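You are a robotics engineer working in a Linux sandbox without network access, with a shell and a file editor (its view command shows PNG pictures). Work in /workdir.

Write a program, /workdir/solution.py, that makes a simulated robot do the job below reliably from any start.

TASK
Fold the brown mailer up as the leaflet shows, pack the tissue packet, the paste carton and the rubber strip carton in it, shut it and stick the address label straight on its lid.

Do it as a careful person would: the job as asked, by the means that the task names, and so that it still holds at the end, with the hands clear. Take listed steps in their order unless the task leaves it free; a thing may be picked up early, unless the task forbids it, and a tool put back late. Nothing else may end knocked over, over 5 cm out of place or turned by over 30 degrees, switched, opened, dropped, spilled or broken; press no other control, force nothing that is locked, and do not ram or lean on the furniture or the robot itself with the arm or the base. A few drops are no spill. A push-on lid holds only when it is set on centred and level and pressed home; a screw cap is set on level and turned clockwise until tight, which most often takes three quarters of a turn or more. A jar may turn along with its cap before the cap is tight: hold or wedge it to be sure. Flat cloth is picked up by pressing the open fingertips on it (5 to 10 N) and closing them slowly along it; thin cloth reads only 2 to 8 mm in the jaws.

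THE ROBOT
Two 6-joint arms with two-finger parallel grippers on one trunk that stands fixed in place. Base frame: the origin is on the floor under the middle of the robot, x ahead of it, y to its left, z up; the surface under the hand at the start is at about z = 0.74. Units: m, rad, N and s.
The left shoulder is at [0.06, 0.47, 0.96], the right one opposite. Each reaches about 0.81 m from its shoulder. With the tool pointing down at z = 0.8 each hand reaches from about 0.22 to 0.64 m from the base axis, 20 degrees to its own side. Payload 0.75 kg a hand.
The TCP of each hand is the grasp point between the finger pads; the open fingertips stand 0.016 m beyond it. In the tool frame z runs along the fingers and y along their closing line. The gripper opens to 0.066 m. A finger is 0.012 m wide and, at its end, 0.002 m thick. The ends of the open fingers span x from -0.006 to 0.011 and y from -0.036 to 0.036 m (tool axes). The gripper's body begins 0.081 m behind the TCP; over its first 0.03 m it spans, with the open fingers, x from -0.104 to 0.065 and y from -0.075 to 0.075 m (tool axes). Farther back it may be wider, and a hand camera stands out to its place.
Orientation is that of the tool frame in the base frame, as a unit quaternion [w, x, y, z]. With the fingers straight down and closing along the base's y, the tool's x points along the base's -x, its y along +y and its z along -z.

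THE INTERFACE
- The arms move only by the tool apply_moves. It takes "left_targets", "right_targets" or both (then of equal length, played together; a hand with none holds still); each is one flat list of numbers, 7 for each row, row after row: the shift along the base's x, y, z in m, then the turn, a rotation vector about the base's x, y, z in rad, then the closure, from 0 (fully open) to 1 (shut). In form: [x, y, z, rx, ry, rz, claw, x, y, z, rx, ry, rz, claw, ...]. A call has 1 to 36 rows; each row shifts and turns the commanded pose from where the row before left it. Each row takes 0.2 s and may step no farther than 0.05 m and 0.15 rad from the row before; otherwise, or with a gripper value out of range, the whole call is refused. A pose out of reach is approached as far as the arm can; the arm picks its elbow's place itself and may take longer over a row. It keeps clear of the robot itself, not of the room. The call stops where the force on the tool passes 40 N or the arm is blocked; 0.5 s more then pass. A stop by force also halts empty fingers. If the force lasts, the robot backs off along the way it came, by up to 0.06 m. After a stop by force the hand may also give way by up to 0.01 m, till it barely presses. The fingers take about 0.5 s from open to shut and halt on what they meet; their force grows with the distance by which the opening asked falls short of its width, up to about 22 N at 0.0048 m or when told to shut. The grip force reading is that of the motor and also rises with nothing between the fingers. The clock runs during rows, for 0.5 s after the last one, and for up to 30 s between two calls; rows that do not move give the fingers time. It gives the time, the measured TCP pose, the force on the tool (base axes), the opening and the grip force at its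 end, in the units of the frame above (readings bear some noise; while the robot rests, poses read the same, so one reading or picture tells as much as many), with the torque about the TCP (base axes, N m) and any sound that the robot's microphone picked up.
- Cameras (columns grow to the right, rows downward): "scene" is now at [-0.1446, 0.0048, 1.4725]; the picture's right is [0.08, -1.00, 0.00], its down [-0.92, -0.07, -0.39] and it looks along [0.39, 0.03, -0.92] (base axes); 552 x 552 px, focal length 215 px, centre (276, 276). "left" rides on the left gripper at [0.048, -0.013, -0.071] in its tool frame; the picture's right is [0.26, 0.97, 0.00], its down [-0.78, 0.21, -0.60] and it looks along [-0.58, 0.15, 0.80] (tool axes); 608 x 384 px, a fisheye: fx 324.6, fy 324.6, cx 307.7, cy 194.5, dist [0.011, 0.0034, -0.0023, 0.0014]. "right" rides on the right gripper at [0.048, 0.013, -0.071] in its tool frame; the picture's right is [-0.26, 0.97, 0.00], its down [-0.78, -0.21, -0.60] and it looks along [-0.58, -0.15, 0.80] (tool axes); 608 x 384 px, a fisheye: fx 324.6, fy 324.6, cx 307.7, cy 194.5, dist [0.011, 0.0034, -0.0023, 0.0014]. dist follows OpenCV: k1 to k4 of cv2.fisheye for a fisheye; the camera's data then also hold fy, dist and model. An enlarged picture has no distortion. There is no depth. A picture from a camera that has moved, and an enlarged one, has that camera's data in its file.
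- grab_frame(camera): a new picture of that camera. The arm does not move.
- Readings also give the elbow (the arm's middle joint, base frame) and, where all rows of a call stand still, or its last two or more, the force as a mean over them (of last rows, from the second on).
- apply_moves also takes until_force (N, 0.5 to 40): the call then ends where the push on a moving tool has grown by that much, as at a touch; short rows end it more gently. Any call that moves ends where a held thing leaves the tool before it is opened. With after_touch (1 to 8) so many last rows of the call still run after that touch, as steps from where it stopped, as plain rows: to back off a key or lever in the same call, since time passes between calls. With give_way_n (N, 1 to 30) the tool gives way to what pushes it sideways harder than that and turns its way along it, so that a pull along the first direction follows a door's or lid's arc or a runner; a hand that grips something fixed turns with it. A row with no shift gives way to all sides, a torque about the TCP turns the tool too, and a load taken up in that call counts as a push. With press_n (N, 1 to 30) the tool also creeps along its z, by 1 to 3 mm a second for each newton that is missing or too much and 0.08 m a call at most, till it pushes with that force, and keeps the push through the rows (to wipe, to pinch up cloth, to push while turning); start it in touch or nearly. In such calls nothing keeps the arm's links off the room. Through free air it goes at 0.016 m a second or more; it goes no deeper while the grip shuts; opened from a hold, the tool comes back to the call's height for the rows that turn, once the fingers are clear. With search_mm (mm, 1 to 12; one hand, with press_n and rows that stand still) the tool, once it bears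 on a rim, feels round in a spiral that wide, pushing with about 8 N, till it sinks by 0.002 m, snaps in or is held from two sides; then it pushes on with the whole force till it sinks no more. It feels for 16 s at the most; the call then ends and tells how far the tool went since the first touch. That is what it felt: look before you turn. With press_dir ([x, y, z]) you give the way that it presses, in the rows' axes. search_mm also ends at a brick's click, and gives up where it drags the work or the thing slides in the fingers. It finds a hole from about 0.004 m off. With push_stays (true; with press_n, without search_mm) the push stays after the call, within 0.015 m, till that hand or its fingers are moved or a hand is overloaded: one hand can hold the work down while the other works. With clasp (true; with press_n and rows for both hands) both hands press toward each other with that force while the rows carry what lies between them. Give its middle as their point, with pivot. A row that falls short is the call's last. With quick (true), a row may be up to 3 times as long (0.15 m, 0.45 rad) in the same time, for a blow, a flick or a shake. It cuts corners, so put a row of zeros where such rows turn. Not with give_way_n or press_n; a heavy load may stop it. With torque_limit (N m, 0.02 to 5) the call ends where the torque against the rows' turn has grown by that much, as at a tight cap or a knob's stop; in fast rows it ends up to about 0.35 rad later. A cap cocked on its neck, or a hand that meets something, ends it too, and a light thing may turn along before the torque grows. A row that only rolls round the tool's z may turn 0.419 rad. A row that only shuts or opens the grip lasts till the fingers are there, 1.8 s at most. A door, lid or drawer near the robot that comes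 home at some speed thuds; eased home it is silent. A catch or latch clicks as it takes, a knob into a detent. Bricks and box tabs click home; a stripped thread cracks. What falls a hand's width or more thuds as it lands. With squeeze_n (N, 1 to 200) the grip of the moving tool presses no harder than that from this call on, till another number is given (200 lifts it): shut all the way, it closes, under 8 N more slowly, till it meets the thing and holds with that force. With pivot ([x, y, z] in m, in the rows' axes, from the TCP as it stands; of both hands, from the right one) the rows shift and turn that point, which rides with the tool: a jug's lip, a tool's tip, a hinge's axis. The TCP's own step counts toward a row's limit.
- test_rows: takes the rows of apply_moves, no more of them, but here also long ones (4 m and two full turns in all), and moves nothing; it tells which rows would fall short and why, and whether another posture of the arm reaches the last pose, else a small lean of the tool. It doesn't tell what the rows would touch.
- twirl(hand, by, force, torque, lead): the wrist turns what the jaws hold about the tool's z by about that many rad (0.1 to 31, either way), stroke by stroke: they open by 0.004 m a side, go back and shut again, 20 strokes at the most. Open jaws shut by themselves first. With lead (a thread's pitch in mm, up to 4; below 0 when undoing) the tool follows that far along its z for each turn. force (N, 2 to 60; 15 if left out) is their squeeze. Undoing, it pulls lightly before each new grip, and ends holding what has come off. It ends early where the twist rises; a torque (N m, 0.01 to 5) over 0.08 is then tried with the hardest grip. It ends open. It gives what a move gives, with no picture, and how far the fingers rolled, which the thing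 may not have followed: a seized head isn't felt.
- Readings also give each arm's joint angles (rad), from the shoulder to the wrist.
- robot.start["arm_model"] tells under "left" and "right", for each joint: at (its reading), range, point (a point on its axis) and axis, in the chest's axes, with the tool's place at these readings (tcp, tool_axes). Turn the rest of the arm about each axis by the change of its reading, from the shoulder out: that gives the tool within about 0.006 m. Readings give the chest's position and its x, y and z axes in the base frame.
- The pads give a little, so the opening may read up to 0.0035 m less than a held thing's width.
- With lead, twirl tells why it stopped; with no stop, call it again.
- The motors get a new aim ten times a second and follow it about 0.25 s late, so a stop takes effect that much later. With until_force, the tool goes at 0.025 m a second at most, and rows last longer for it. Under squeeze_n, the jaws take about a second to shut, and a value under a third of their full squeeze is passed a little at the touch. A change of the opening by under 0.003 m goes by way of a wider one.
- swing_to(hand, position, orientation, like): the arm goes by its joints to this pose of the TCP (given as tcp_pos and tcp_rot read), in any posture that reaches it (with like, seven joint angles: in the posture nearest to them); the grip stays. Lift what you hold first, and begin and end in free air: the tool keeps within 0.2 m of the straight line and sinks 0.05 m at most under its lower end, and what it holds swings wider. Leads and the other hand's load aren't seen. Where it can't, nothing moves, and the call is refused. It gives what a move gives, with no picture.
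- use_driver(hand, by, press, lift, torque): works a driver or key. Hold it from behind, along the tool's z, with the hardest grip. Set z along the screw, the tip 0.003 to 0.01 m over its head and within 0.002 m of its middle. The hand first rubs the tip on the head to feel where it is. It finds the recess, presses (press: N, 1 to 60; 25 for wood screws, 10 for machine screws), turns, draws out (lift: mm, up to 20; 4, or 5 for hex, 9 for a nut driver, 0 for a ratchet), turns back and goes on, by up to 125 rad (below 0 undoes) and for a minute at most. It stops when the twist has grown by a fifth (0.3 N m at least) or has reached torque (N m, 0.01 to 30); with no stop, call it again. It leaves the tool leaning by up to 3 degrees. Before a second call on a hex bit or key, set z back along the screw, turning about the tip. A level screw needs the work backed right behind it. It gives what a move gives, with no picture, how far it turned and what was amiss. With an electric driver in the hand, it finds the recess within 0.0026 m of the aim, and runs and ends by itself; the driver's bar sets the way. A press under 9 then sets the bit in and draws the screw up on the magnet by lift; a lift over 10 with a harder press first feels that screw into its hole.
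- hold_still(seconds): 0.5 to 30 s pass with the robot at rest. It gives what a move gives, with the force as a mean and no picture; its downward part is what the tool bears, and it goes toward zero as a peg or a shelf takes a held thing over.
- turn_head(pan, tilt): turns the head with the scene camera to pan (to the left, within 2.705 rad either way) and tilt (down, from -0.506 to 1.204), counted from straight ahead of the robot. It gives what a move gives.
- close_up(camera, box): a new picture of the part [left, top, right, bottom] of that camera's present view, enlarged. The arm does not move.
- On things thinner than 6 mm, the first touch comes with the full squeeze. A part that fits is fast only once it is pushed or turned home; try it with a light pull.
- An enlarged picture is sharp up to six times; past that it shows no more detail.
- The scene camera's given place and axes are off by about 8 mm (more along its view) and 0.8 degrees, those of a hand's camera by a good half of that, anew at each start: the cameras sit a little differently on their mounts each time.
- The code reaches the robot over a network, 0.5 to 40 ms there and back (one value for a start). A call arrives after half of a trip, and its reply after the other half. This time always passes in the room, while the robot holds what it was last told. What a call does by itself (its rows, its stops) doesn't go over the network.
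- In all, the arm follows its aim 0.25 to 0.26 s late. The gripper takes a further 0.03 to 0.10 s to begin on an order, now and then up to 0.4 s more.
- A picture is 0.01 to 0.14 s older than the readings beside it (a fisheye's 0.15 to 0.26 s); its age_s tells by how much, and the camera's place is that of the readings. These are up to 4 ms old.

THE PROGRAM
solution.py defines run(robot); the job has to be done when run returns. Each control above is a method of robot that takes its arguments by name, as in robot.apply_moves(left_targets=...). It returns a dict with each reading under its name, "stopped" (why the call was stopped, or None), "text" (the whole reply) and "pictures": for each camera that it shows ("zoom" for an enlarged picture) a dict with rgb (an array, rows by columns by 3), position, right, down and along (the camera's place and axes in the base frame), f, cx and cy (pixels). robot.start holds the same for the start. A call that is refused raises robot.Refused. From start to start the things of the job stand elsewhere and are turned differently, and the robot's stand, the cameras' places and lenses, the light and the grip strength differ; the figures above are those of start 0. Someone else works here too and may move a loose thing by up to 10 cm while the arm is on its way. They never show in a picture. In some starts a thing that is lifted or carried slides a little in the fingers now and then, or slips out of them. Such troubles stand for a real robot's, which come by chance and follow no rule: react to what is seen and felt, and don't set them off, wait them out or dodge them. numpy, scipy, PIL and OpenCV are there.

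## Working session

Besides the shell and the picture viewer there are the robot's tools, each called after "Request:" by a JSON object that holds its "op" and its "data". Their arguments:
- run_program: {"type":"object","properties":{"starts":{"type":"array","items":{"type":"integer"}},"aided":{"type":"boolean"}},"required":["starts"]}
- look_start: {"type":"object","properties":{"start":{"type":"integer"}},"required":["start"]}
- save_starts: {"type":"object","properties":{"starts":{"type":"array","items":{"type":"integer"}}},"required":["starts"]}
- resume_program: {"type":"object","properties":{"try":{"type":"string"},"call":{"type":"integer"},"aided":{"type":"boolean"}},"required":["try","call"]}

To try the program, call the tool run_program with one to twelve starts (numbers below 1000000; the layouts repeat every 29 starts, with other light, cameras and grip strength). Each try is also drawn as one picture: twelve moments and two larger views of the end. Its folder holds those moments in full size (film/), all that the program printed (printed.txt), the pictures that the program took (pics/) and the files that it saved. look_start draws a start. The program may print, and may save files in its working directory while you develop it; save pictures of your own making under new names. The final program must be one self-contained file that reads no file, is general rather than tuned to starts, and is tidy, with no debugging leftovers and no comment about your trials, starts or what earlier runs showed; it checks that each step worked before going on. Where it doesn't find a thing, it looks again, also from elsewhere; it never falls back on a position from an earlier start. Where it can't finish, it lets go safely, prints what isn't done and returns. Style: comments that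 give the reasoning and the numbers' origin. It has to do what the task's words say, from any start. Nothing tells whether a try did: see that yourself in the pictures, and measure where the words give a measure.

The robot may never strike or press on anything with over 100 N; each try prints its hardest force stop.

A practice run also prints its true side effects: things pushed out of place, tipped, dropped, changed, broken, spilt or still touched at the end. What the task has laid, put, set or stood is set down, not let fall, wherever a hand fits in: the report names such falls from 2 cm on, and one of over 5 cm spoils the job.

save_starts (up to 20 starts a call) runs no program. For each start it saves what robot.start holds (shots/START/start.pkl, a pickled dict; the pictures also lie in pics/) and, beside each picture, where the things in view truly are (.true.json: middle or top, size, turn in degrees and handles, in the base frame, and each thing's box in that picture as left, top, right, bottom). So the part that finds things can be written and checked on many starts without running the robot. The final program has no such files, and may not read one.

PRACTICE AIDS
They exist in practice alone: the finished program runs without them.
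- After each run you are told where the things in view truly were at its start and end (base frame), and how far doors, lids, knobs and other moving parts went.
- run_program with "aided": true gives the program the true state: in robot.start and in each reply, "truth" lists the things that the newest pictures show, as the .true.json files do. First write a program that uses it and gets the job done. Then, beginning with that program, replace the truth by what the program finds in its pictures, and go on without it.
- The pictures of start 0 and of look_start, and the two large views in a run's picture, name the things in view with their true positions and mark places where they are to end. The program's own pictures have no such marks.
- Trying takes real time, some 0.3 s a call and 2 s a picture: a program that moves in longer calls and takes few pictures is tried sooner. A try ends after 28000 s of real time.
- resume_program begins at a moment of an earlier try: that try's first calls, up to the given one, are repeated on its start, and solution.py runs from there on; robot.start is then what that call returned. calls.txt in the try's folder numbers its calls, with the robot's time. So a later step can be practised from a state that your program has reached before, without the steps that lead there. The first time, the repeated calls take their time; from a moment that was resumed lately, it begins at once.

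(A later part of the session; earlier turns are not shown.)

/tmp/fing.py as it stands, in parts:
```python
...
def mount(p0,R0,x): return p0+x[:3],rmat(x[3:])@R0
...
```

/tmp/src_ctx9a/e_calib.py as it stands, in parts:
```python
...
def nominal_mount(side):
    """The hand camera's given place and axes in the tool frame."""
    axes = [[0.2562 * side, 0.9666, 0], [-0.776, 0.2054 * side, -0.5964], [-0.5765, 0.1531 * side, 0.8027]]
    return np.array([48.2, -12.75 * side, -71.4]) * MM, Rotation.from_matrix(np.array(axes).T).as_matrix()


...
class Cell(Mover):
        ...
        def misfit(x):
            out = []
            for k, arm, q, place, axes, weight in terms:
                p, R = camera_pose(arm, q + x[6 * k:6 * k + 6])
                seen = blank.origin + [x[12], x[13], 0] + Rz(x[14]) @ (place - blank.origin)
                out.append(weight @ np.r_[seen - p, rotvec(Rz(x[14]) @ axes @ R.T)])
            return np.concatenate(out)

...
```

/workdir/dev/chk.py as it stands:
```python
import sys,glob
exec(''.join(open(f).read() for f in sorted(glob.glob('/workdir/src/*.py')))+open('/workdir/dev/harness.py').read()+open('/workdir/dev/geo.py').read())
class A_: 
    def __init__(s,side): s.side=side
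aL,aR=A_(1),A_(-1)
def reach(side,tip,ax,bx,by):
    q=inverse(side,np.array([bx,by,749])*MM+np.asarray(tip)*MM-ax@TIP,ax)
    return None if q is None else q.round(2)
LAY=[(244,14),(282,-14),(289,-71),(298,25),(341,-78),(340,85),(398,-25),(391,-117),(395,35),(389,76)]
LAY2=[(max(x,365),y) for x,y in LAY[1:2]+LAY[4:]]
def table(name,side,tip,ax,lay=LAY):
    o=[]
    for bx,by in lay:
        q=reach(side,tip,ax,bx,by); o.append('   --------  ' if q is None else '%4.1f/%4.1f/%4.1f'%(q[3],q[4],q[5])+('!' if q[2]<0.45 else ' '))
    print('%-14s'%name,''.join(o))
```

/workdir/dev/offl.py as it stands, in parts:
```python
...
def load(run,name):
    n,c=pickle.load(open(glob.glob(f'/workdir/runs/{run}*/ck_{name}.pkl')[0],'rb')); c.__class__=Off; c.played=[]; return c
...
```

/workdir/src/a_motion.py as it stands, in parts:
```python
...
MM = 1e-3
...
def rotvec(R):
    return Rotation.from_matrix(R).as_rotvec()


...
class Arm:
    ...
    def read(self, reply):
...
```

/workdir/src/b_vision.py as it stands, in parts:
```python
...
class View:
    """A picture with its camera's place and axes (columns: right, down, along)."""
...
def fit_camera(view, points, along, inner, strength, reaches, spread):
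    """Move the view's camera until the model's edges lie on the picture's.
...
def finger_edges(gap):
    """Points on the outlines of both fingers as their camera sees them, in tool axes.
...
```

```bash
cd /workdir && cat dev/harness.py dev/e8.py dev/e1.py dev/offl.py dev/vtest.py dev/vgoods.py build.sh last.sh
```

```text
"""Dev only: call counting, checkpoints for resume_program, truth printing."""
import pickle, glob, os, time
from PIL import Image
np.set_printoptions(precision=1, suppress=True, linewidth=200)
class Counted:
    def __init__(s, robot, n=0):
        s._r=robot; s.n=n; s.start=robot.start; s.Refused=robot.Refused; s.truth={}; s.t=0; s.strict=True; s.note(robot.start)
    def note(s,r):
        for t in r.get('truth',[]) or []: s.truth[t['name']]=dict(t,n=s.n)
        s.t=r.get('t',s.t)
    def __getattr__(s,k):
        f=getattr(s._r,k)
        def g(**kw):
            r=f(**kw); s.n+=1; s.note(r)
            if r.get('stopped'):
                print('   STOP call',s.n,r['stopped'][:110])
                if s.strict: raise SystemExit
            for l in r.get('text','').split('\n'):
                if 'sound' in l.lower() or 'click' in l.lower(): print('   SOUND',s.n,l[:150])
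            if k=='apply_moves' and ('short' in r['text'] or 'reach' in r['text']): print('   TEXT',s.n,[l for l in r['text'].split('\n') if 'short' in l or 'reach' in l][0][:200])
            return r
        return g
def ckpt(c,name):
    c.take(c.robot.hold_still(seconds=0.5))
    rb=c.robot; c.robot=None
    pickle.dump((rb.n,{k:(v if not isinstance(v,(Arm,tuple)) or k=='head' else None) for k,v in c.__dict__.items() if k not in('left','right','arms')},c.left.__dict__,c.right.__dict__),open(f'ck_{name}.pkl','wb')) if False else None
    import io
    class P(pickle.Pickler):
        def reducer_override(s,o):
            if isinstance(o,type) and globals().get(o.__name__) is o and o.__module__==Arm.__module__: return eval,("__import__('builtins')._G[%r]"%o.__name__,)
            return NotImplemented
    with open(f'ck_{name}.pkl','wb') as f: P(f).dump((rb.n,c))
    c.robot=rb; print(f'CKPT {name} {rb.n}')
def restore(robot,run,name,cls=None):
    import builtins; builtins._G=globals()
    n,c=pickle.load(open(glob.glob(f'/workdir/runs/{run}*/ck_{name}.pkl')[0],'rb'))
    if cls: c.__class__=cls
    if not hasattr(c,'angles'): c.angles={}
    c.robot=Counted(robot,n); c.take(robot.start)
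    for a in c.arms:
        if not hasattr(a,'push'): a.push=np.zeros(3); a.loaded_q=a.goal_q.copy()
    return c
SHORT={'front wall':'F','back wall':'B','lid':'Lid','tuck flap':'Tk','left front ear':'lfe','right front ear':'rfe','left back ear':'lbe','right back ear':'rbe','left outer wall':'lo','left wall top':'lt','left inner wall':'li','right outer wall':'ro','right wall top':'rt','right inner wall':'ri','left lid wing':'lw','right lid wing':'rw'}
SEEN={}
def state(c):
    T=c.robot.truth; out=[]
    for k,v in SHORT.items():
        t=T.get('brown mailer '+k)
        if t and t['n']>=c.robot.n-1 and abs(t['now']-SEEN.get(k,0))>1.5: SEEN[k]=t['now']; out.append(f"{v}={t['now']:.0f}")
    m=T.get('brown mailer')
    if m: out.append('box%s yaw%.0f tilt%s'%(c.blank.local(np.array(m['centre'])).round(1),m['yaw']+90,m['tilt']))
    return ' '.join(out)
def show(c,tag,hands=(),save=True):
    v=c.scene_view(c.box([[-110,160,0],[-110,-160,0],[130,0,150]])); k=len(glob.glob('s_*.png'))
    Image.fromarray(v.rgb).save(f's_{k:02d}_{tag}.png')
    print(tag,'|',state(c),'|',' '.join('%s tip%s err%s w%.1f'%(a.name[0],c.box.local(a.pose()[0]),a.error()/MM,a.width/MM) for a in c.arms if a.goal[2]<0.96))
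    for a in hands: Image.fromarray(c.picture(a.name).rgb).save(f's_{k:02d}_{tag}_{a.name[0]}.png')
    return v
def sync_truth(c):
    c.picture('scene'); m=c.robot.truth['brown mailer']; c.box=Frame(*(np.array(m['centre'][:2])+c.truth_off),rad(m['yaw']+90))
def lean(a,out,ahead=0,roll=0):
    return Rx(rad(-out*a.side))@Ry(rad(ahead))@Rz(rad(roll*a.side))@DOWN
def ang(c,k):
    t=c.robot.truth.get('brown mailer '+{v:n for n,v in SHORT.items()}[k])
    return t['now'] if t and t['n']>=c.robot.n-1 else np.nan
def Fest(a): return a.felt()
def zoom(c,a,p,tag,half=32):
    v=View(c.robot.grab_frame(camera=a.name)['pictures'][a.name]) if not hasattr(c,'_hv') else c._hv
    c._hv=v; v.place,v.axes=camera_pose(a,a.q+a.offset); at=np.clip(v.project(np.asarray(p)),half,v.size-half)
    z=c.picture(a.name,[*(at-half),*(at+half)]); Image.fromarray(z.rgb).save(f"s_{len(glob.glob('s_*.png')):02d}_{tag}.png")
def tsync(c):
    c.picture('scene'); m=c.robot.truth['brown mailer']
    if not hasattr(c,'truth_off'): c.truth_off=np.array([0.003,-0.005])
    c.box=Frame(*(np.array(m['centre'][:2])+c.truth_off),rad(m['yaw']+90)); return c.box

LONG={'front':'F','back':'B','lid':'Lid','tuck':'Tk',**{f'{n} {k}':n[0]+v for n in('left','right') for k,v in(('front ear','fe'),('back ear','be'),('outer','o'),('top','t'),('inner','i'),('wing','w'))}}
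TOP=[globals()[k] for k in('Job','Labeller','Closer','Packer','Builder','Folder') if k in globals()][0]
class Dev(TOP):
    leaflet=None; clicks=0
    def look(c,*arms,tag='look'):
        c.park(*arms); c.picture('scene'); m=c.robot.truth['brown mailer']
        if not hasattr(c,'truth_off'): c.truth_off=c.blank.origin[:2]-np.array(getattr(c,'truth0',[0.341,-0.026]))
        c.box=Frame(*(np.array(m['centre'][:2])+c.truth_off),rad(m['yaw']+90))
        if not hasattr(c,'angles'): c.angles={}
        for k,v in LONG.items():
            t=c.robot.truth.get('brown mailer '+{v:n for n,v in SHORT.items()}[v])
            if t: c.angles[k]=t['now']
        if np.isfinite(backang(c)): c.angles['back']=backang(c)
        print(tag,' '.join('%s=%.0f'%(LONG[k],v) for k,v in c.angles.items() if abs(v)>0.6),state(c).split('box')[-1])
        c.goods={}
        for k in GOODS:
            t=c.robot.truth.get(k)
            if t: c.goods[k]=Frame(*(np.array(t['centre'][:2])+c.truth_off),rad(t['yaw']))
        if m['tilt']>5: raise SystemExit
    def play(c,*p,**k):
        r=Folder.play(c,*p,**k)
        if getattr(c,"talk",0)>bool(k.get("free")) or max(np.linalg.norm(q.arm.error()) for q in p)>0.018: print('    ',' '.join('%s %s F%s'%(q.arm.name[0],c.box.local(q.arm.pose()[0]),q.arm.felt()) for q in p),state(c))
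        return r
    def route(c,arm,*k):
        cl=c.room(arm).clearance(*arm_balls(arm.side,k[1]+arm.offset,k[2]))
        if cl<-0.001: print('    END CLEARANCE',arm.name,round(cl,3))
        t0=time.process_time(); w=Folder.route(c,arm,*k)
        if len(w)>2 and getattr(c,'talk',0): print('    route',arm.name,len(w),'%.1fs'%(time.process_time()-t0))
        return w
def begin(robot):
    c=Dev(Counted(robot)); c.calibrate()
    c.truth0=c.robot.truth['brown mailer']['centre'][:2]
    if c.truth0[0]<0.26: c.leaflet=Frame(*c.blank(360,0,0)[:2])
    elif c.truth0[0]<0.29: c.leaflet=Frame(*c.blank(295,0,0)[:2])
    print('blank',c.blank.origin/MM,c.truth0); return c
def backang(c,n0=None):
    """Back wall's angle from where lid, wings or tuck are (the wall itself is often hidden from the truth list)."""
    T=c.robot.truth; m=T['brown mailer']; F=Frame(*m['centre'][:2],rad(m['yaw']+90)); n0=n0 or c.robot.n-1
    t=T.get('brown mailer back wall')
    if t and t['n']>=n0: return t['now']
    A={k:T['brown mailer '+{v:n for n,v in SHORT.items()}[v]]['now'] for k,v in LONG.items() if 'brown mailer '+{v:n for n,v in SHORT.items()}[v] in T}
    for k,pn,at in(('lid','lid',151.3),('tuck flap','tuck',223.5),('right lid wing','right wing',151),('left lid wing','left wing',151)):
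        t=T.get('brown mailer '+k)
        if t and t['n']>=n0:
            p=F.local(np.array(t['centre'])); m=on_panel(pn,{**A,'back':0},[at,0 if 'wing' not in k else 106*(1 if 'left' in k else -1),1.3])
            return np.degrees(np.arctan2(p[2]-1.3,p[0]-47.5)-np.arctan2(m[2]-1.3,m[0]-47.5))
    return np.nan

def goods(c):
    c.picture('scene')
    for k in GOODS:
        t=c.robot.truth[k]; print('  ',k[:6],c.box.local(np.array(t['centre'])+[*c.truth_off,0]),t['yaw'],'tilt',t.get('tilt'),'' if t['n']>=c.robot.n-1 else 'stale')

def vdata(v): return dict(png=cv2.imencode('.png',v.rgb)[1],position=v.place,right=v.axes[:,0],down=v.axes[:,1],along=v.axes[:,2],f=v.f[0],fy=v.f[1],cx=v.centre[0]+.5,cy=v.centre[1]+.5,dist=v.dist)
def fr(f): return None if f is None else (*f.origin[:2],f.yaw)
def log(c,kind,v,**kw):
    pickle.dump(dict(kind=kind,view=vdata(v),n=c.robot.n,box=fr(c.box),blank=fr(c.blank),angles=dict(c.angles),goods={k:fr(f) for k,f in c.goods.items()},label=fr(c.label),arms=[(a.q+a.offset,a.width) for a in c.arms],truth=c.robot.truth,off=c.truth_off,**kw),open('d_%03d_%s.pkl'%(c.robot.n,kind),'wb'))
def extent(c):
    P=np.concatenate([on_panel(k,c.angles,[[*p,0] for p in v[3]]) for k,v in PANELS.items()])
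    return c.box(np.concatenate([P+[25*i,25*j,0] for i in(1,-1) for j in(1,-1)]))
def tframe(c,name,add=0):
    t=c.robot.truth[name]; return Frame(*(np.array(t['centre'][:2])+c.truth_off),rad(t['yaw']+add))
class Aided(Dev):
    """All finding from the truth; pictures are logged for the vision's development."""
    said={}
    def calibrate(c):
        TOP.calibrate(c); c.truth0=c.robot.truth['brown mailer']['centre'][:2]; c.truth_off=c.blank.origin[:2]-np.array(c.truth0); print('blank',c.blank.origin[:2]/MM,'off',c.truth_off/MM)
    def find_leaflet(c):
        log(c,'bg',c.scene_view(np.array([[0.5,0.33,0.75],[0.5,-0.33,0.75],[0.85,0,0.75]])))
        if c.truth0[0]<0.26: c.leaflet=Frame(*c.blank(360,0,0)[:2])
        elif c.truth0[0]<0.29: c.leaflet=Frame(*c.blank(295,0,0)[:2])
    def look(c,*arms,tag=''):
        c.park(*arms); v=c.scene_view(extent(c)); n0=c.robot.n; c.picture('scene')
        stale=lambda k:c.robot.truth.get('brown mailer '+k,{'n':0})['n']<n0
        if stale('front wall'): c.scene_view(c.box([[-100,20,0],[-50,-20,50]]))
        if stale('lid') or stale('tuck flap'): c.scene_view(c.box(on_panel('lid',c.angles,[[170,20,0],[215,-20,0]])))
        log(c,'look',v,n0=n0); m=c.robot.truth['brown mailer']
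        c.box=tframe(c,'brown mailer',90)
        for k,s in LONG.items():
            t=c.robot.truth.get('brown mailer '+{v:n for n,v in SHORT.items()}[s])
            if t and (t['n']>=n0 or k not in c.angles): c.angles[k]=t['now']
        if stale('back wall') and np.isfinite(backang(c,n0)): c.angles['back']=backang(c,n0)
        print(' L%d'%c.robot.n,' '.join('%s=%.0f'%(LONG[k],v) for k,v in c.angles.items() if abs(v-c.said.get(k,0))>2.5),'(%.0f %.0f %.0f)'%(*c.box.origin[:2]/MM,np.degrees(c.box.yaw)))
        c.said={k:v if abs(v-c.said.get(k,0))>2.5 else c.said.get(k,0) for k,v in c.angles.items()}
        if m['tilt']>12: print('TILT',m['tilt']); raise SystemExit
    def find_goods(c):
        log(c,'goods',c.scene_view(c.blank([[-110,100,0],[255,100,0],[-110,470,0],[255,470,0]]))); c.picture('scene')
        c.goods={k:tframe(c,k) for k in GOODS if abs(c.box.local(tframe(c,k).origin)[1])>90}
    def spot(c,name):
        log(c,'spot',c.hand_view(c.left),name=name); f=tframe(c,name); c.goods[name]=f
    def note(c,tag):
        log(c,'over',c.hand_view(c.left),name=c.carried)
    def find_label(c):
        log(c,'label',c.scene_view(c.blank([[-30,-220,75],[170,-220,75],[-30,-420,75],[170,-420,75]]))); c.picture('scene')
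        f=tframe(c,'address label',90); c.label=f if abs(c.box.local(f.origin)[1])>90 else None
        if c.label is None: print('label at',c.box.local(f.origin)[:2],np.degrees(f.yaw-c.box.yaw).round(),c.robot.truth['address label']['foot_top_z'])
    def spot_label(c):
        log(c,'spotlabel',c.hand_view(c.right)); c.label=tframe(c,'address label',90)
    def label_in_hand(c,guess):
        log(c,'hangs',c.scene_view(c.box([[70,70,100],[-70,-110,60]]))); f=tframe(c,'address label',90); print('hangs',guess.local(f.origin)[:2],np.degrees(f.yaw-guess.yaw).round()); return f
    def mark(c,name):
        if name=='packed': print('  ',*['%s%s%.0f/%s'%(k[0],c.box.local(tframe(c,k).origin)[:2],np.degrees(tframe(c,k).yaw-c.box.yaw)%180,c.robot.truth[k]['tilt']) for k in GOODS])
        ckpt(c,name)
    def achieve(c,what,done,step,survey=None,tries=4): return TOP.achieve(c,what,done,step,survey,tries-2)
def run(robot):
    c=Aided(Counted(robot)); c.robot.strict=False
    try: c.work()
    except Failed as e: print('NOT DONE',e)
    finally: open('full.txt','w').write('')
class T(Aided):
    def play(c,*p,**k):
        r=Folder.play(c,*p,**k); h=c.roles()[1]
        v=c.hand_view(h); Image.fromarray(v.rgb).save(f"s_{len(glob.glob('s_*.png')):02d}_h.png")
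        print(c.robot.n,' '.join('%s %s F%s'%(q.arm.name[0],c.box.local(q.arm.pose()[0]+(finger(q.arm.goal_axes,q.arm.width,-EX) if q.arm is h else 0)),q.arm.felt()) for q in p),state(c))
def run(robot):
    c=restore(robot,'077_start27','back',T); c.robot.strict=False
    c.raise_front()
"""Dev only: load a checkpoint offline; play() just follows the paths."""
exec(open('/workdir/solution.py').read())
import builtins; builtins._G=globals()
class Off(Aided):
    def play(c,*paths,free=False,**o):
        n=max(len(p) for p in paths)
        for p in paths: p.wait(n-len(p))
        c.played.append(paths)
        for p in paths:
            a=p.arm; p.qs=[]
            for tip,ax,gap,push in p:
                q=a.joints(tip,ax,a.q); a.q=q; a.gap=a.width=gap; a.let_be(); a.push=push; p.qs.append(q)
    def settle(c,*a,**k): return True
    def take(c,r): pass
    def dwell(c,s): pass
    def look(c,*a): c.park(*a)
def load(run,name):
    n,c=pickle.load(open(glob.glob(f'/workdir/runs/{run}*/ck_{name}.pkl')[0],'rb')); c.__class__=Off; c.played=[]; return c
def rows(c,p,sel=slice(None)):
    R=c.room(p.arm)
    for k,(st,q) in list(enumerate(zip(p,p.qs)))[sel]:
        print(k+1,p.arm.name[0],c.box.local(st[0]),'z',c.box.axes.T@st[1][:,2],'q',q,'cl %.0f'%(R.clearance(*arm_balls(p.arm.side,q+p.arm.offset,hand_balls(p.arm.side,st[2])))/MM))
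exec(open('/workdir/solution.py').read())
import sys
def vload(f):
    d=pickle.load(open(f,'rb')); v=dict(d['view']); v['rgb']=cv2.imdecode(v['png'],1); return d,View(v)
def true_angles(d):
    T=d['truth']; n0=d.get('n0',d['n']-1); A={}; m=T['brown mailer']; F=Frame(*m['centre'][:2],rad(m['yaw']+90))
    for k,s in LONG.items():
        t=T.get('brown mailer '+{v:n for n,v in SHORT.items()}[s])
        if t and t['n']>=n0: A[k]=t['now']
    for w,sg in(('front',-1),('back',1)):
        for side in('left','right'):
            t=T.get(f'brown mailer {side} {w} ear')
            if w not in A and t and t['n']>=n0:
                p=F.local(np.array(t['pivot'])); A[w]=np.degrees(np.arctan2(p[2]-1.3,sg*p[0]-47.5)) ; A['~'+w]=1
    return Frame(*(F.origin[:2]+d['off']),F.yaw),A
def draw(v,shape,poses,k=2,col=(255,0,255)):
    im=cv2.resize(v.rgb,None,fx=k,fy=k,interpolation=cv2.INTER_CUBIC); ch=shape.seen(poses,v.place)
    for p in v.project(shape.placed(poses,ch,shape.points)): cv2.circle(im,tuple(int(round(((u+.5)*k-.5)*8)) for u in p),8,col,-1,cv2.LINE_AA,3)
    return im
def one(f,pic=False):
    d,v=vload(f); t0=time.process_time(); o=Outlines(v,True); box,A,q=fit_mailer(o,Frame(*d['box']),d['angles'],24,12); F,T=true_angles(d)
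    print(f.split('runs/')[1][:-9],'q%.2f'%q,'d',F.local(box.origin)[:2],'%.1f'%np.degrees(box.yaw-F.yaw),' '.join('%s=%.0f/%s'%(LONG[k],a,('%.0f'%T[k]+'~'*('~'+k in T)) if k in T else 'e%.0f'%d['angles'].get(k,0)) for k,a in A.items() if abs(a-T.get(k,d['angles'].get(k,0)))>3),'%.0fs'%(time.process_time()-t0),flush=True)
    return draw(v,MAILER,mailer_poses(box,A)) if pic else None
if __name__=='__main__' and len(sys.argv)>1:
    fs=sorted(f for a in sys.argv[2:] for f in glob.glob(f'/workdir/runs/{a}_look.pkl')); ims=[one(f,sys.argv[1]=='p') for f in fs]
    if sys.argv[1]=='p': cv2.imwrite('/workdir/my/a.png',np.hstack([i[150:1000] for i in ims])[...,::-1])
exec(open('/workdir/dev/vtest.py').read().split("if __name__")[0])
class W(Watcher):
    def __init__(c,d,v): c.v=v; c.blank=Frame(*d['blank']); c.box=Frame(*d['box']); c.angles=d['angles']; c.goods={k:Frame(*f) for k,f in d['goods'].items()}; c.left=c.right=None; c.leaflet=None
    def scene_view(c,p): return c.v
    hand_view=scene_view
err=lambda d,k,f:'%s%s%.1f'%(k[0],(f.origin[:2]-d['truth'][k]['centre'][:2]-d['off'])/MM,(np.degrees(f.yaw)-d['truth'][k]['yaw']+90)%180-90)
_l=Outlines.locate; Q=[]
def loc(*a,**k): r=_l(*a,**k); Q.append(round(r[1],2)); return r
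Outlines.locate=loc
_p=peak; S=[]
def peak(v,p,n): r=_p(v,p,n); S.append('%.2f'%r[0]); return r
for f in sorted(g for a in sys.argv[1:] for g in glob.glob(f'/workdir/runs/{a}.pkl')):
    d,v=vload(f); c=W(d,v); Q.clear(); S.clear(); t0=time.process_time(); o=''
    try:
        if d['kind']=='goods': c.find_goods(); o=' '.join(err(d,k,g) for k,g in c.goods.items())
        elif d['kind']=='spot': c.spot(d['name']); o=err(d,d['name'],c.goods[d['name']])
        elif d['kind']=='bg': c.find_leaflet(); o='%s %.1f'%(c.blank.local(c.leaflet.origin),np.degrees(c.leaflet.yaw))
    except Failed as e: o=str(e)
    print(f.split('runs/')[1][4:-4],o,*Q,*S,'%.1fs'%(time.process_time()-t0))
#!/bin/bash
# ./build.sh [dev script]  -> solution.py
cd /workdir
if [ -n "$1" ]; then cat src/*.py dev/harness.py "$1" > solution.py; else cat src/*.py > solution.py; fi
python3 -m py_compile solution.py
#!/bin/bash
# montage of the last run's s_*.png (optional: glob, cols, width)
cd /workdir; rm -f my/a.png; R=${R:-$(ls -d runs/* | tail -1)}; python3 mont.py my/a.png ${2:-4} ${3:-350} $(eval ls $R/s_${1:-*}.png)
```

```bash
cd /workdir && ls runs | tail -8; for s in 23 10 7; do echo "== $s"; cut -c1-220 runs/079_start$s/printed.txt | head -40; done; grep -n -i "left the tool" runs/079_start23/calls.txt | cut -c1-400 | head
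```

```text
077_start7
078_start27
079_start0
079_start10
079_start15
079_start23
079_start27
079_start7
== 23
blank [398.   35.6] off [3.  0.6]
moving the paste carton out of the way: a hand met something on its way
 L49  (398 36 0)
 L74  (398 36 0)
 L93  (398 36 0)
CKPT aside 96
 L123 lw=16 (399 36 -1)
 L147 B=83 lw=13 (395 39 -2)
CKPT back 148
 L172 F=90 B=73 (404 39 -5)
CKPT walls 173
   STOP call 181 stopped in row 17 (left hand): the force on the tool passed its limit at 40 N (the readings are from after the
folding the left ears in: stopped in row 17 (left hand): the force on the tool passed its limit at 40 N (the readings are from after the stop); the commanded pose is now the measured one
     r [14.1  1.5 99. ] F[  1.    1.4 -16.2] F=83 B=74 lfe=9 lw=13 box[15.  -3.7  1. ] yaw-13 tilt0
     r [ -78.9 -458.   270.2] F[ 40.4  26.1 -96.1] box[15.  -3.7  1. ] yaw-13 tilt0
 L189 lfe=9 (416 33 -13)
   TEXT 190 right hand out of reach, approached as far as the arm can: row 33 (row 33: the arm is stretched; short by 0.031 m and 0.07 rad)
 L216 B=70 lfe=86 lbe=86 lw=21 (416 32 -13)
 L245 B=67 rfe=86 rbe=86 (415 34 -13)
CKPT ears 246
 L264 B=70 lo=48 rbe=90 (396 29 0)
   STOP call 273 stopped in row 30 (left hand): the held thing left the tool; the commanded pose is now the measured one
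folding the left side wall: stopped in row 30 (left hand): the held thing left the tool; the commanded pose is now the measured one
     r [-39.8 -56.4 112.5] F[ 0.8  2.7 -9.8] lfe=86 rfe=84 lbe=84 rbe=90 lo=71 lt=43 li=71 lw=20 box[-4.  -5.6  1. ] yaw4 tilt0
     l [-105.8  380.4  231.8] F[-26.2  20.7   3.5] box[-4.  -6.6  1. ] yaw4 tilt0
     r [-130.  -449.8  247.8] F[ 38.   12.8 -74.7] lo=51 lt=36 li=58 box[-4.  -6.6  1. ] yaw4 tilt0
 L281 lo=51 lt=36 li=58 (397 30 4)
     r [-32.2 -46.8  74.8] F[ -1.1   7.3 -10.9] box[-4.  -6.6  1. ] yaw4 tilt0
     r [-45.  -45.1  64.4] F[ 2.1  4.3 -8.8] box[-4.  -6.6  1. ] yaw4 tilt0
folding the left side wall: a hand met something on its way
     r [-41.2 -67.1 114.5] F[ 1.9  6.  -8.2] box[-4.  -6.6  1. ] yaw4 tilt0
     r [-166.  -442.7  241.1] F[ 36.4  11.2 -62.9] box[-4.  -6.6  1. ] yaw4 tilt0
 L292  (397 30 4)
NOT DONE folding the left side wall
== 10
blank [343.2  80.8] off [ 3.2 -4.2]
 L61  (343 81 0)
CKPT aside 64
folding the back wall up: a hand met something on its way
 L79  (342 81 -1)
folding the back wall up: a hand met something on its way
   STOP call 88 stopped in row 2 (right hand): the force on the tool passed its limit at 40 N (the readings are from after the
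 L94  (342 80 -1)
 L119 lw=16 (342 79 -1)
 L139 B=45 lw=19 (388 81 -1)
 L156 B=82 lw=12 (380 84 -2)
CKPT back 157
 L183 F=90 B=72 (394 87 -8)
CKPT walls 184
 L208 B=67 lfe=88 lbe=86 lw=16 (393 85 -8)
   STOP call 213 stopped in row 24 (right hand): the force on the tool passed its limit at 46 N (the readings are from after th
folding the right ears in: stopped in row 24 (right hand): the force on the tool passed its limit at 46 N (the readings are from after the stop); the commanded pose is now the measured one
     l [19.1  6.6 83.6] F[ -4.5   4.  -10.1] F=75 B=67 lfe=87 lbe=85 box[47.5 12.3  1. ] yaw-9 tilt0
     l [-157.9  309.5  255. ] F[ 33.8 -17.5 -84.3] rw=-6 box[47.5 12.3  1. ] yaw-9 tilt0
 L221  (394 88 -9)
     l [35.3  2.7 46.3] F[-8.6  5.9 -8.3] lw=16 box[47.5 12.3  1. ] yaw-9 tilt0
     l [21.4  4.5 33.5] F[-0.6  0.6 -8.6] box[47.5 12.3  1. ] yaw-9 tilt0
folding the right ears in: a hand met something on its way
     l [13.3 14.8 90. ] F[ -0.2  -1.3 -10.8] box[47.5 12.3  1. ] yaw-9 tilt0
     l [-172.1  303.   246.7] F[ 35.4 -14.9 -71.7] box[47.5 12.3  1. ] yaw-9 tilt0
 L231  (394 88 -9)
NOT DONE folding the right ears in
== 7
blank [286.4 -10.7] off [4.4 3.3]
 L52  (286 -11 0)
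 L71  (286 -11 0)
CKPT aside 74
 L100 rw=16 (286 -11 0)
 L122 B=44 rw=19 (393 -9 -6)
 L141 B=81 rw=13 (380 -8 -7)
CKPT back 142
 L166 F=90 B=71 (398 -10 3)
CKPT walls 167
 L194 B=66 lfe=86 lbe=86 (398 -10 3)
   STOP call 198 stopped in row 24 (right hand): the force on the tool passed its limit at 40 N (the readings are from after th
folding the right ears in: stopped in row 24 (right hand): the force on the tool passed its limit at 40 N (the readings are from after the stop); the commanded pose is now the measured one
     l [13.8 -0.3 86.7] F[ -1.    1.  -12.4] F=76 B=67 lfe=82 rfe=2 lbe=84 box[107.6  -0.2   1. ] yaw3 tilt0
     l [-89.1 428.  265.8] F[ 36.7 -24.1 -94.9] rw=13 box[107.6  -0.2   1. ] yaw3 tilt0
 L206  (398 -9 3)
     l [31.5 -4.8 58.1] F[ -1.   -0.7 -13.3] box[107.6  -0.2   1. ] yaw3 tilt0
     l [19.1  2.2 41.4] F[  3.8  -5.4 -12.2] box[107.6  -0.2   1. ] yaw3 tilt0
     l [14.7  3.9 31.2] F[ 1.1 -1.4 -7.1] box[107.6  -0.2   1. ] yaw3 tilt0
folding the right ears in: a hand met something on its way
     l [ 8.3  7.1 98.8] F[  3.   -3.6 -11.3] box[107.6  -0.2   1. ] yaw3 tilt0
     l [-99.1 424.6 256.6] F[ 37.9 -20.2 -79.5] box[107.6  -0.2   1. ] yaw3 tilt0
 L216  (398 -9 3)
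NOT DONE folding the right ears in
```

```bash
cd /workdir && cat /tmp/p5.py; cat dev/dry.py
```

```text
exec(open('/workdir/dev/dry.py').read())
Dry.goods={}; Dry.label=None; Dry.carried=None
_u=Dry.under_front
def steps(c):
    c.box=Frame(max(c.box.origin[0],0.385),c.box.origin[1],rad(YAW*c.roles()[0])); c.angles['back']=83
    c.raise_front(); c.look()
for YAW in (0,6): dry(steps)
"""Dev only: kinematic dry run of the steps over layouts; reports reach, keep-out and clearance of fixed things / other hand."""
exec(open('/workdir/dev/chk.py').read())
import inspect, collections
LAYS={0:(244,14),7:(282,-14),17:(289,-71),18:(298,25),1:(341,-78),10:(340,85),13:(341,-26),2:(398,-25),14:(391,-117),23:(395,35),27:(389,76)}
class NoRobot:
    def __getattr__(s,k): return lambda **kw:None
def fake_arm(name):
    a=Arm.__new__(Arm); a.name=name; a.side=1 if name=='left' else -1; a.offset=np.zeros(6); a.gap=a.width=0.066
    a.q=inverse(a.side,np.array([0.27,0.43*a.side,0.97])-(Rx(rad(-15*a.side))@DOWN)@TIP,Rx(rad(-15*a.side))@DOWN); a.let_be(); a.mount=nominal_mount(a.side); return a
class Dry(TOP):
    def __init__(c,lay,x=None,yaw=0):
        c.robot=NoRobot(); c.left,c.right=c.arms=fake_arm('left'),fake_arm('right'); c.angles={}; c.lay=lay; c.stopped=None
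        X,Y=LAYS[lay]; c.blank=Frame(X*MM,Y*MM); c.box=Frame(max(X,x or 0)*MM,Y*MM,rad(yaw)); c.bad={}; c.rows=0
        c.fixed={k:v for k,v in room(X).items() if k!='mat'}
        c.foot={0:360,7:295,17:300}.get(lay,275); c.leaflet=Frame((X+c.foot)*MM,Y*MM)
        c.fixed['leaf']=_pts(np.array([[x+0.25*z,y,z] for x in(c.foot,c.foot+60) for y in(-330,330) for z in(-9,300)],float),999)
    def take(c,r): pass
    def settle(c,*a,**k): return True
    def look(c,*arms,**k): c.park(*arms)
    def note(c,key,val,txt=''):
        f=[x for x in inspect.stack(0) if x.function not in('note','play','go','arc','sweep','hold','let_go','<module>','park','dry','<lambda>','look')]
        key=(f[0].function+':%d'%f[0].lineno if f else '?',key)
        if key not in c.bad or val<c.bad[key][0]: c.bad[key]=(val,txt)
    def play(c,*paths,free=False,**o):
        n=max(len(p) for p in paths); c.rows+=n+5.5*(1+n//34)
        for p in paths: p.wait(n-len(p))
        for k in range(n):
            for p in paths:
                a=p.arm; tip,ax,gap,push=p[k]; q=a.joints(tip,ax,a.q)
                if q is None: c.note(a.name[0]+' REACH',-1,str(c.box.local(tip))); continue
                a.q=q; a.gap=a.width=gap; a.let_be(); a.push=push
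                e=a.ease(tip,ax)
                if e<0.33: c.note(a.name[0]+' ease',round(e,2),'q'+str(q)+' x%.0f'%(min([1]+[b[0] for b in tip+(BULK-TIP)@ax.T if b[2]<0.9])/MM))
            if k%3==0 or k==n-1:
                H=[hand_at(a.side,c.blank.local(a.goal),a.goal_axes,round(a.gap/MM/6)*6) for a in c.arms]
                for p in paths:
                    h=H[p.arm is c.right]
                    bx=box_at({LONG[m]:v for m,v in c.angles.items()}); hb=hand_at(p.arm.side,c.box.local(p.arm.goal),c.box.axes.T@p.arm.goal_axes,round(p.arm.gap/MM/6)*6)
                    for s in (near({m:v for m,v in hb.items() if m[0]!='f'},bx,4),near(h,c.fixed,6),near(h,H[p.arm is c.left],8),near({m:v for m,v in h.items() if m[0]!='f'},{'mat':MATB},6)):
                        if s: w=s.split()[0]; c.note(p.arm.name[0]+' '+w.split(':')[0],int(w.split(':')[1]))
        return True
MATB=_pts(_box((-400,400),(-600,600),(-50,0)),999)
def dry(steps,lays=LAYS,**kw):
    for lay in lays:
        c=Dry(lay,**kw)
        try: steps(c)
        except Failed as e:
            import traceback; print(lay,'FAILED',e,[f.name for f in traceback.extract_tb(e.__traceback__)][2:])
        print(lay,'%.0fs'%(c.rows*0.2),'; '.join('%s %s=%s %s'%(*k,*v) for k,v in c.bad.items()))

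def lay_goods(c,lay):
    import json
    T={}
    for f in glob.glob(f'/workdir/shots/{lay}/pics/*.true.json'):
        d=json.load(open(f))
        for t in (d if isinstance(d,list) else d['things']): T[t['name']]=t
    c.goods={k:Frame(*T[k]['centre'][:2],rad(T[k]['yaw'])) for k in GOODS}
def built(c):
    c.angles.update({'front':89,'back':84,**{f'{a} {b}':90 for a in('left','right') for b in('front ear','back ear','outer','top','inner')}})
    c.box=Frame(0.395,c.blank.origin[1]+np.clip(0.06-c.blank.origin[1],0,0.045))
```

```bash
cd /workdir && ls runs/079_start7/pics | head -50 | tr '\n' ' '; cat > /tmp/m1.py <<'EOF'
exec(open('/workdir/dev/offl.py').read())
import json
def pic(f):
    d=json.load(open(f[:-4]+'.json')); d['rgb']=np.array(Image.open(f).convert('RGB')); return View(d)
np.set_printoptions(precision=1, suppress=True, linewidth=200)
for run in ('079_start7','077_start18','079_start15','079_start0'):
    c=load(run,'aside')
    print(run,np.linalg.norm(c.misfit.reshape(-1,6),axis=1))
    for a in c.arms:
        n=nominal_mount(a.side); print(' ',a.name,(a.mount[0]-n[0])/MM,rotvec(a.mount[1]@n[1].T)*1e3,'off',a.offset*1e3)
        for f in sorted(glob.glob(f'/workdir/runs/{run}/pics/*_{a.name}.png'))[:10]:
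            v=pic(f); v.place,v.axes=nominal_mount(a.side)
            ag,_=fit_camera(v,*finger_edges(0.066),dark_on_light,(45,35,25,15,8,4,3),[0.015]*3+[0.012]*3)
            print('    ',f[-14:-4],ag,(v.place-n[0])/MM,rotvec(v.axes@n[1].T)*1e3)
EOF
python3 /tmp/m1.py 2>&1 | head -50
```

```text
000_left.json 000_left.png 000_right.json 000_right.png 000_scene.json 000_scene.png 003_scene.json 003_scene.png 004_zoom.json 004_zoom.png 005_zoom.json 005_zoom.png 007_left.json 007_left.png 008_left.json 008_left.png 009_right.json 009_right.png 012_left.json 012_left.png 013_right.json 013_right.png 014_right.json 014_right.png 016_left.json 016_left.png 017_right.json 017_right.png 020_left.json 020_left.png 021_right.json 021_right.png 024_left.json 024_left.png 025_right.json 025_right.png 027_left.json 027_left.png 028_right.json 028_right.png 031_left.json 031_left.png 032_right.json 032_right.png 034_left.json 034_left.png 035_right.json 035_right.png 039_zoom.json 039_zoom.png 079_start7 [ 7.8  8.2  8.8 16.1 14.4  6.8 14.3  1.7  1.9  2.5  3.9  3.8  2.6  2.2]
  left [-10.4   7.5  -0.7] [-0.3  9.7 58.8] off [ -8.4  12.7  -8.9  13.8 -28.8 -58.1]
     s/000_left 80 [-9.4  3.3  4.4] [-10.2  -3.4   4.4]
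     s/007_left 64 [-10.4   7.5  -0.7] [-0.3  9.7 58.8]
     s/008_left 62 [-10.4   7.5  -0.7] [ 0.1  9.6 59. ]
     s/012_left 72 [-9.4  3.3  4.5] [-10.5  -3.    4.6]
     s/016_left 49 [-8.5  2.3 -0.4] [3.1 0.7 1.1]
     s/020_left 78 [-9.4  3.3  4.4] [-10.   -3.    4.7]
     s/024_left 65 [-9.5  3.3  4.4] [-9.3 -2.5  4.1]
     s/027_left 78 [-9.3  3.5  4.4] [-8.7 -3.9  5.6]
     s/031_left 70 [-9.4  3.3  4.4] [-10.   -3.5   4.8]
     s/034_left 73 [-9.4  3.4  4.4] [-9.3 -2.9  5.1]
  right [ 6.1 -3.6 -2.4] [-2.1  0.7 -4.5] off [-14.    6.5  -9.8  44.9  -7.   24.6]
     /000_right 73 [ 5.8 -3.4 -2. ] [-0.7  1.7 -3.3]
     /009_right 24 [  5.8  -7.4 -11. ] [ 30.5   3.4 -97. ]
     /013_right 80 [ 5.9 -3.6 -2. ] [-2.1  0.7 -4.3]
     /014_right 80 [ 5.9 -3.6 -2. ] [-2.2  0.7 -4.4]
     /017_right 72 [ 5.9 -3.4 -2. ] [-1.1  0.8 -3.2]
     /021_right 78 [ 5.8 -3.4 -2. ] [-0.9  2.1 -3.3]
     /025_right 68 [ 5.8 -3.4 -1.9] [-1.   1.3 -3.2]
     /028_right 79 [ 5.9 -3.5 -2. ] [-1.7 -0.  -3.6]
     /032_right 80 [ 5.8 -3.5 -2. ] [-1.6  1.4 -3.9]
     /035_right 63 [ 5.9 -3.7 -2.1] [-2.4  0.8 -4.5]
077_start18 [ 1.7  1.7  1.9  2.8  2.3  4.2  1.3  0.4  4.7 10.3  6.4  9.2  3.4 14.4]
  left [-0.7 -1.2  2.3] [-6.   1.1 -4.1] off [-0.1  2.  -0.6 13.2 -3.1 -9.5]
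     s/000_left 80 [-0.7 -1.3  2.2] [-6.3  1.  -4.6]
     s/008_left 75 [-0.7 -1.2  2.1] [-5.9  0.9 -4.2]
     s/009_left 75 [-0.7 -1.2  2.1] [-5.8  0.8 -4.1]
     s/014_left 75 [-0.6 -1.2  2.2] [-5.4 -0.4 -4.1]
     s/017_left 64 [-0.8 -1.4  2.1] [-6.3  1.5 -6.3]
     s/021_left 72 [-0.6 -1.2  2.2] [-5.4  0.  -4.9]
     s/025_left 72 [-0.7 -1.3  2.2] [-5.8  0.7 -5.4]
     s/028_left 72 [-0.7 -1.3  2.1] [-7.3  1.5 -4.7]
     s/032_left 77 [-0.7 -1.2  2.2] [-5.5  1.  -3.7]
     s/035_left 72 [-0.7 -1.2  2.2] [-5.9  0.8 -4.7]
  right [-6.4 -4.  -3.5] [ -7.1  13.4 -81.5] off [ -0.9  31.9 -35.6  -4.9  25.2  95.8]
     /000_right 72 [-6.2  1.3  3.4] [ 1.6  2.9 -9.8]
     /010_right 57 [-6.4 -4.  -3.5] [ -7.1  13.4 -81.5]
     /011_right 57 [-6.4 -3.9 -3.4] [ -7.   13.2 -81.4]
     /015_right 80 [-6.   1.1  3.5] [ -0.3   1.1 -10.8]
     /018_right 61 [-6.1  1.   3.3] [ -1.4   2.8 -10.8]
     /022_right 78 [-6.1  1.2  3.5] [  0.5   1.5 -10.4]
     /026_right 68 [-6.1  1.2  3.4] [  0.1   2.1 -10.3]
     /029_right 75 [-6.1  1.   3.5] [ -1.3   1.6 -11.2]
     /033_right 80 [-6.1  1.1  3.5] [ -0.    1.5 -10.7]
     /036_right 74 [-6.   1.1  3.3] [  0.8   1.5 -10.8]
079_start15 [1.4 4.6 2.4 4.5 0.5 0.4 2.9 6.  1.1]
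  left [ 3.1  2.5 -2. ] [-3.9  1.4  1. ] off [-29.1   3.   -1.2  47.   -3.4 -57.8]
     s/000_left 80 [ 3.1  2.4 -2. ] [-4.   1.4  0.4]
     s/007_left 80 [ 3.1  2.5 -2. ] [-3.9  1.4  1. ]
```

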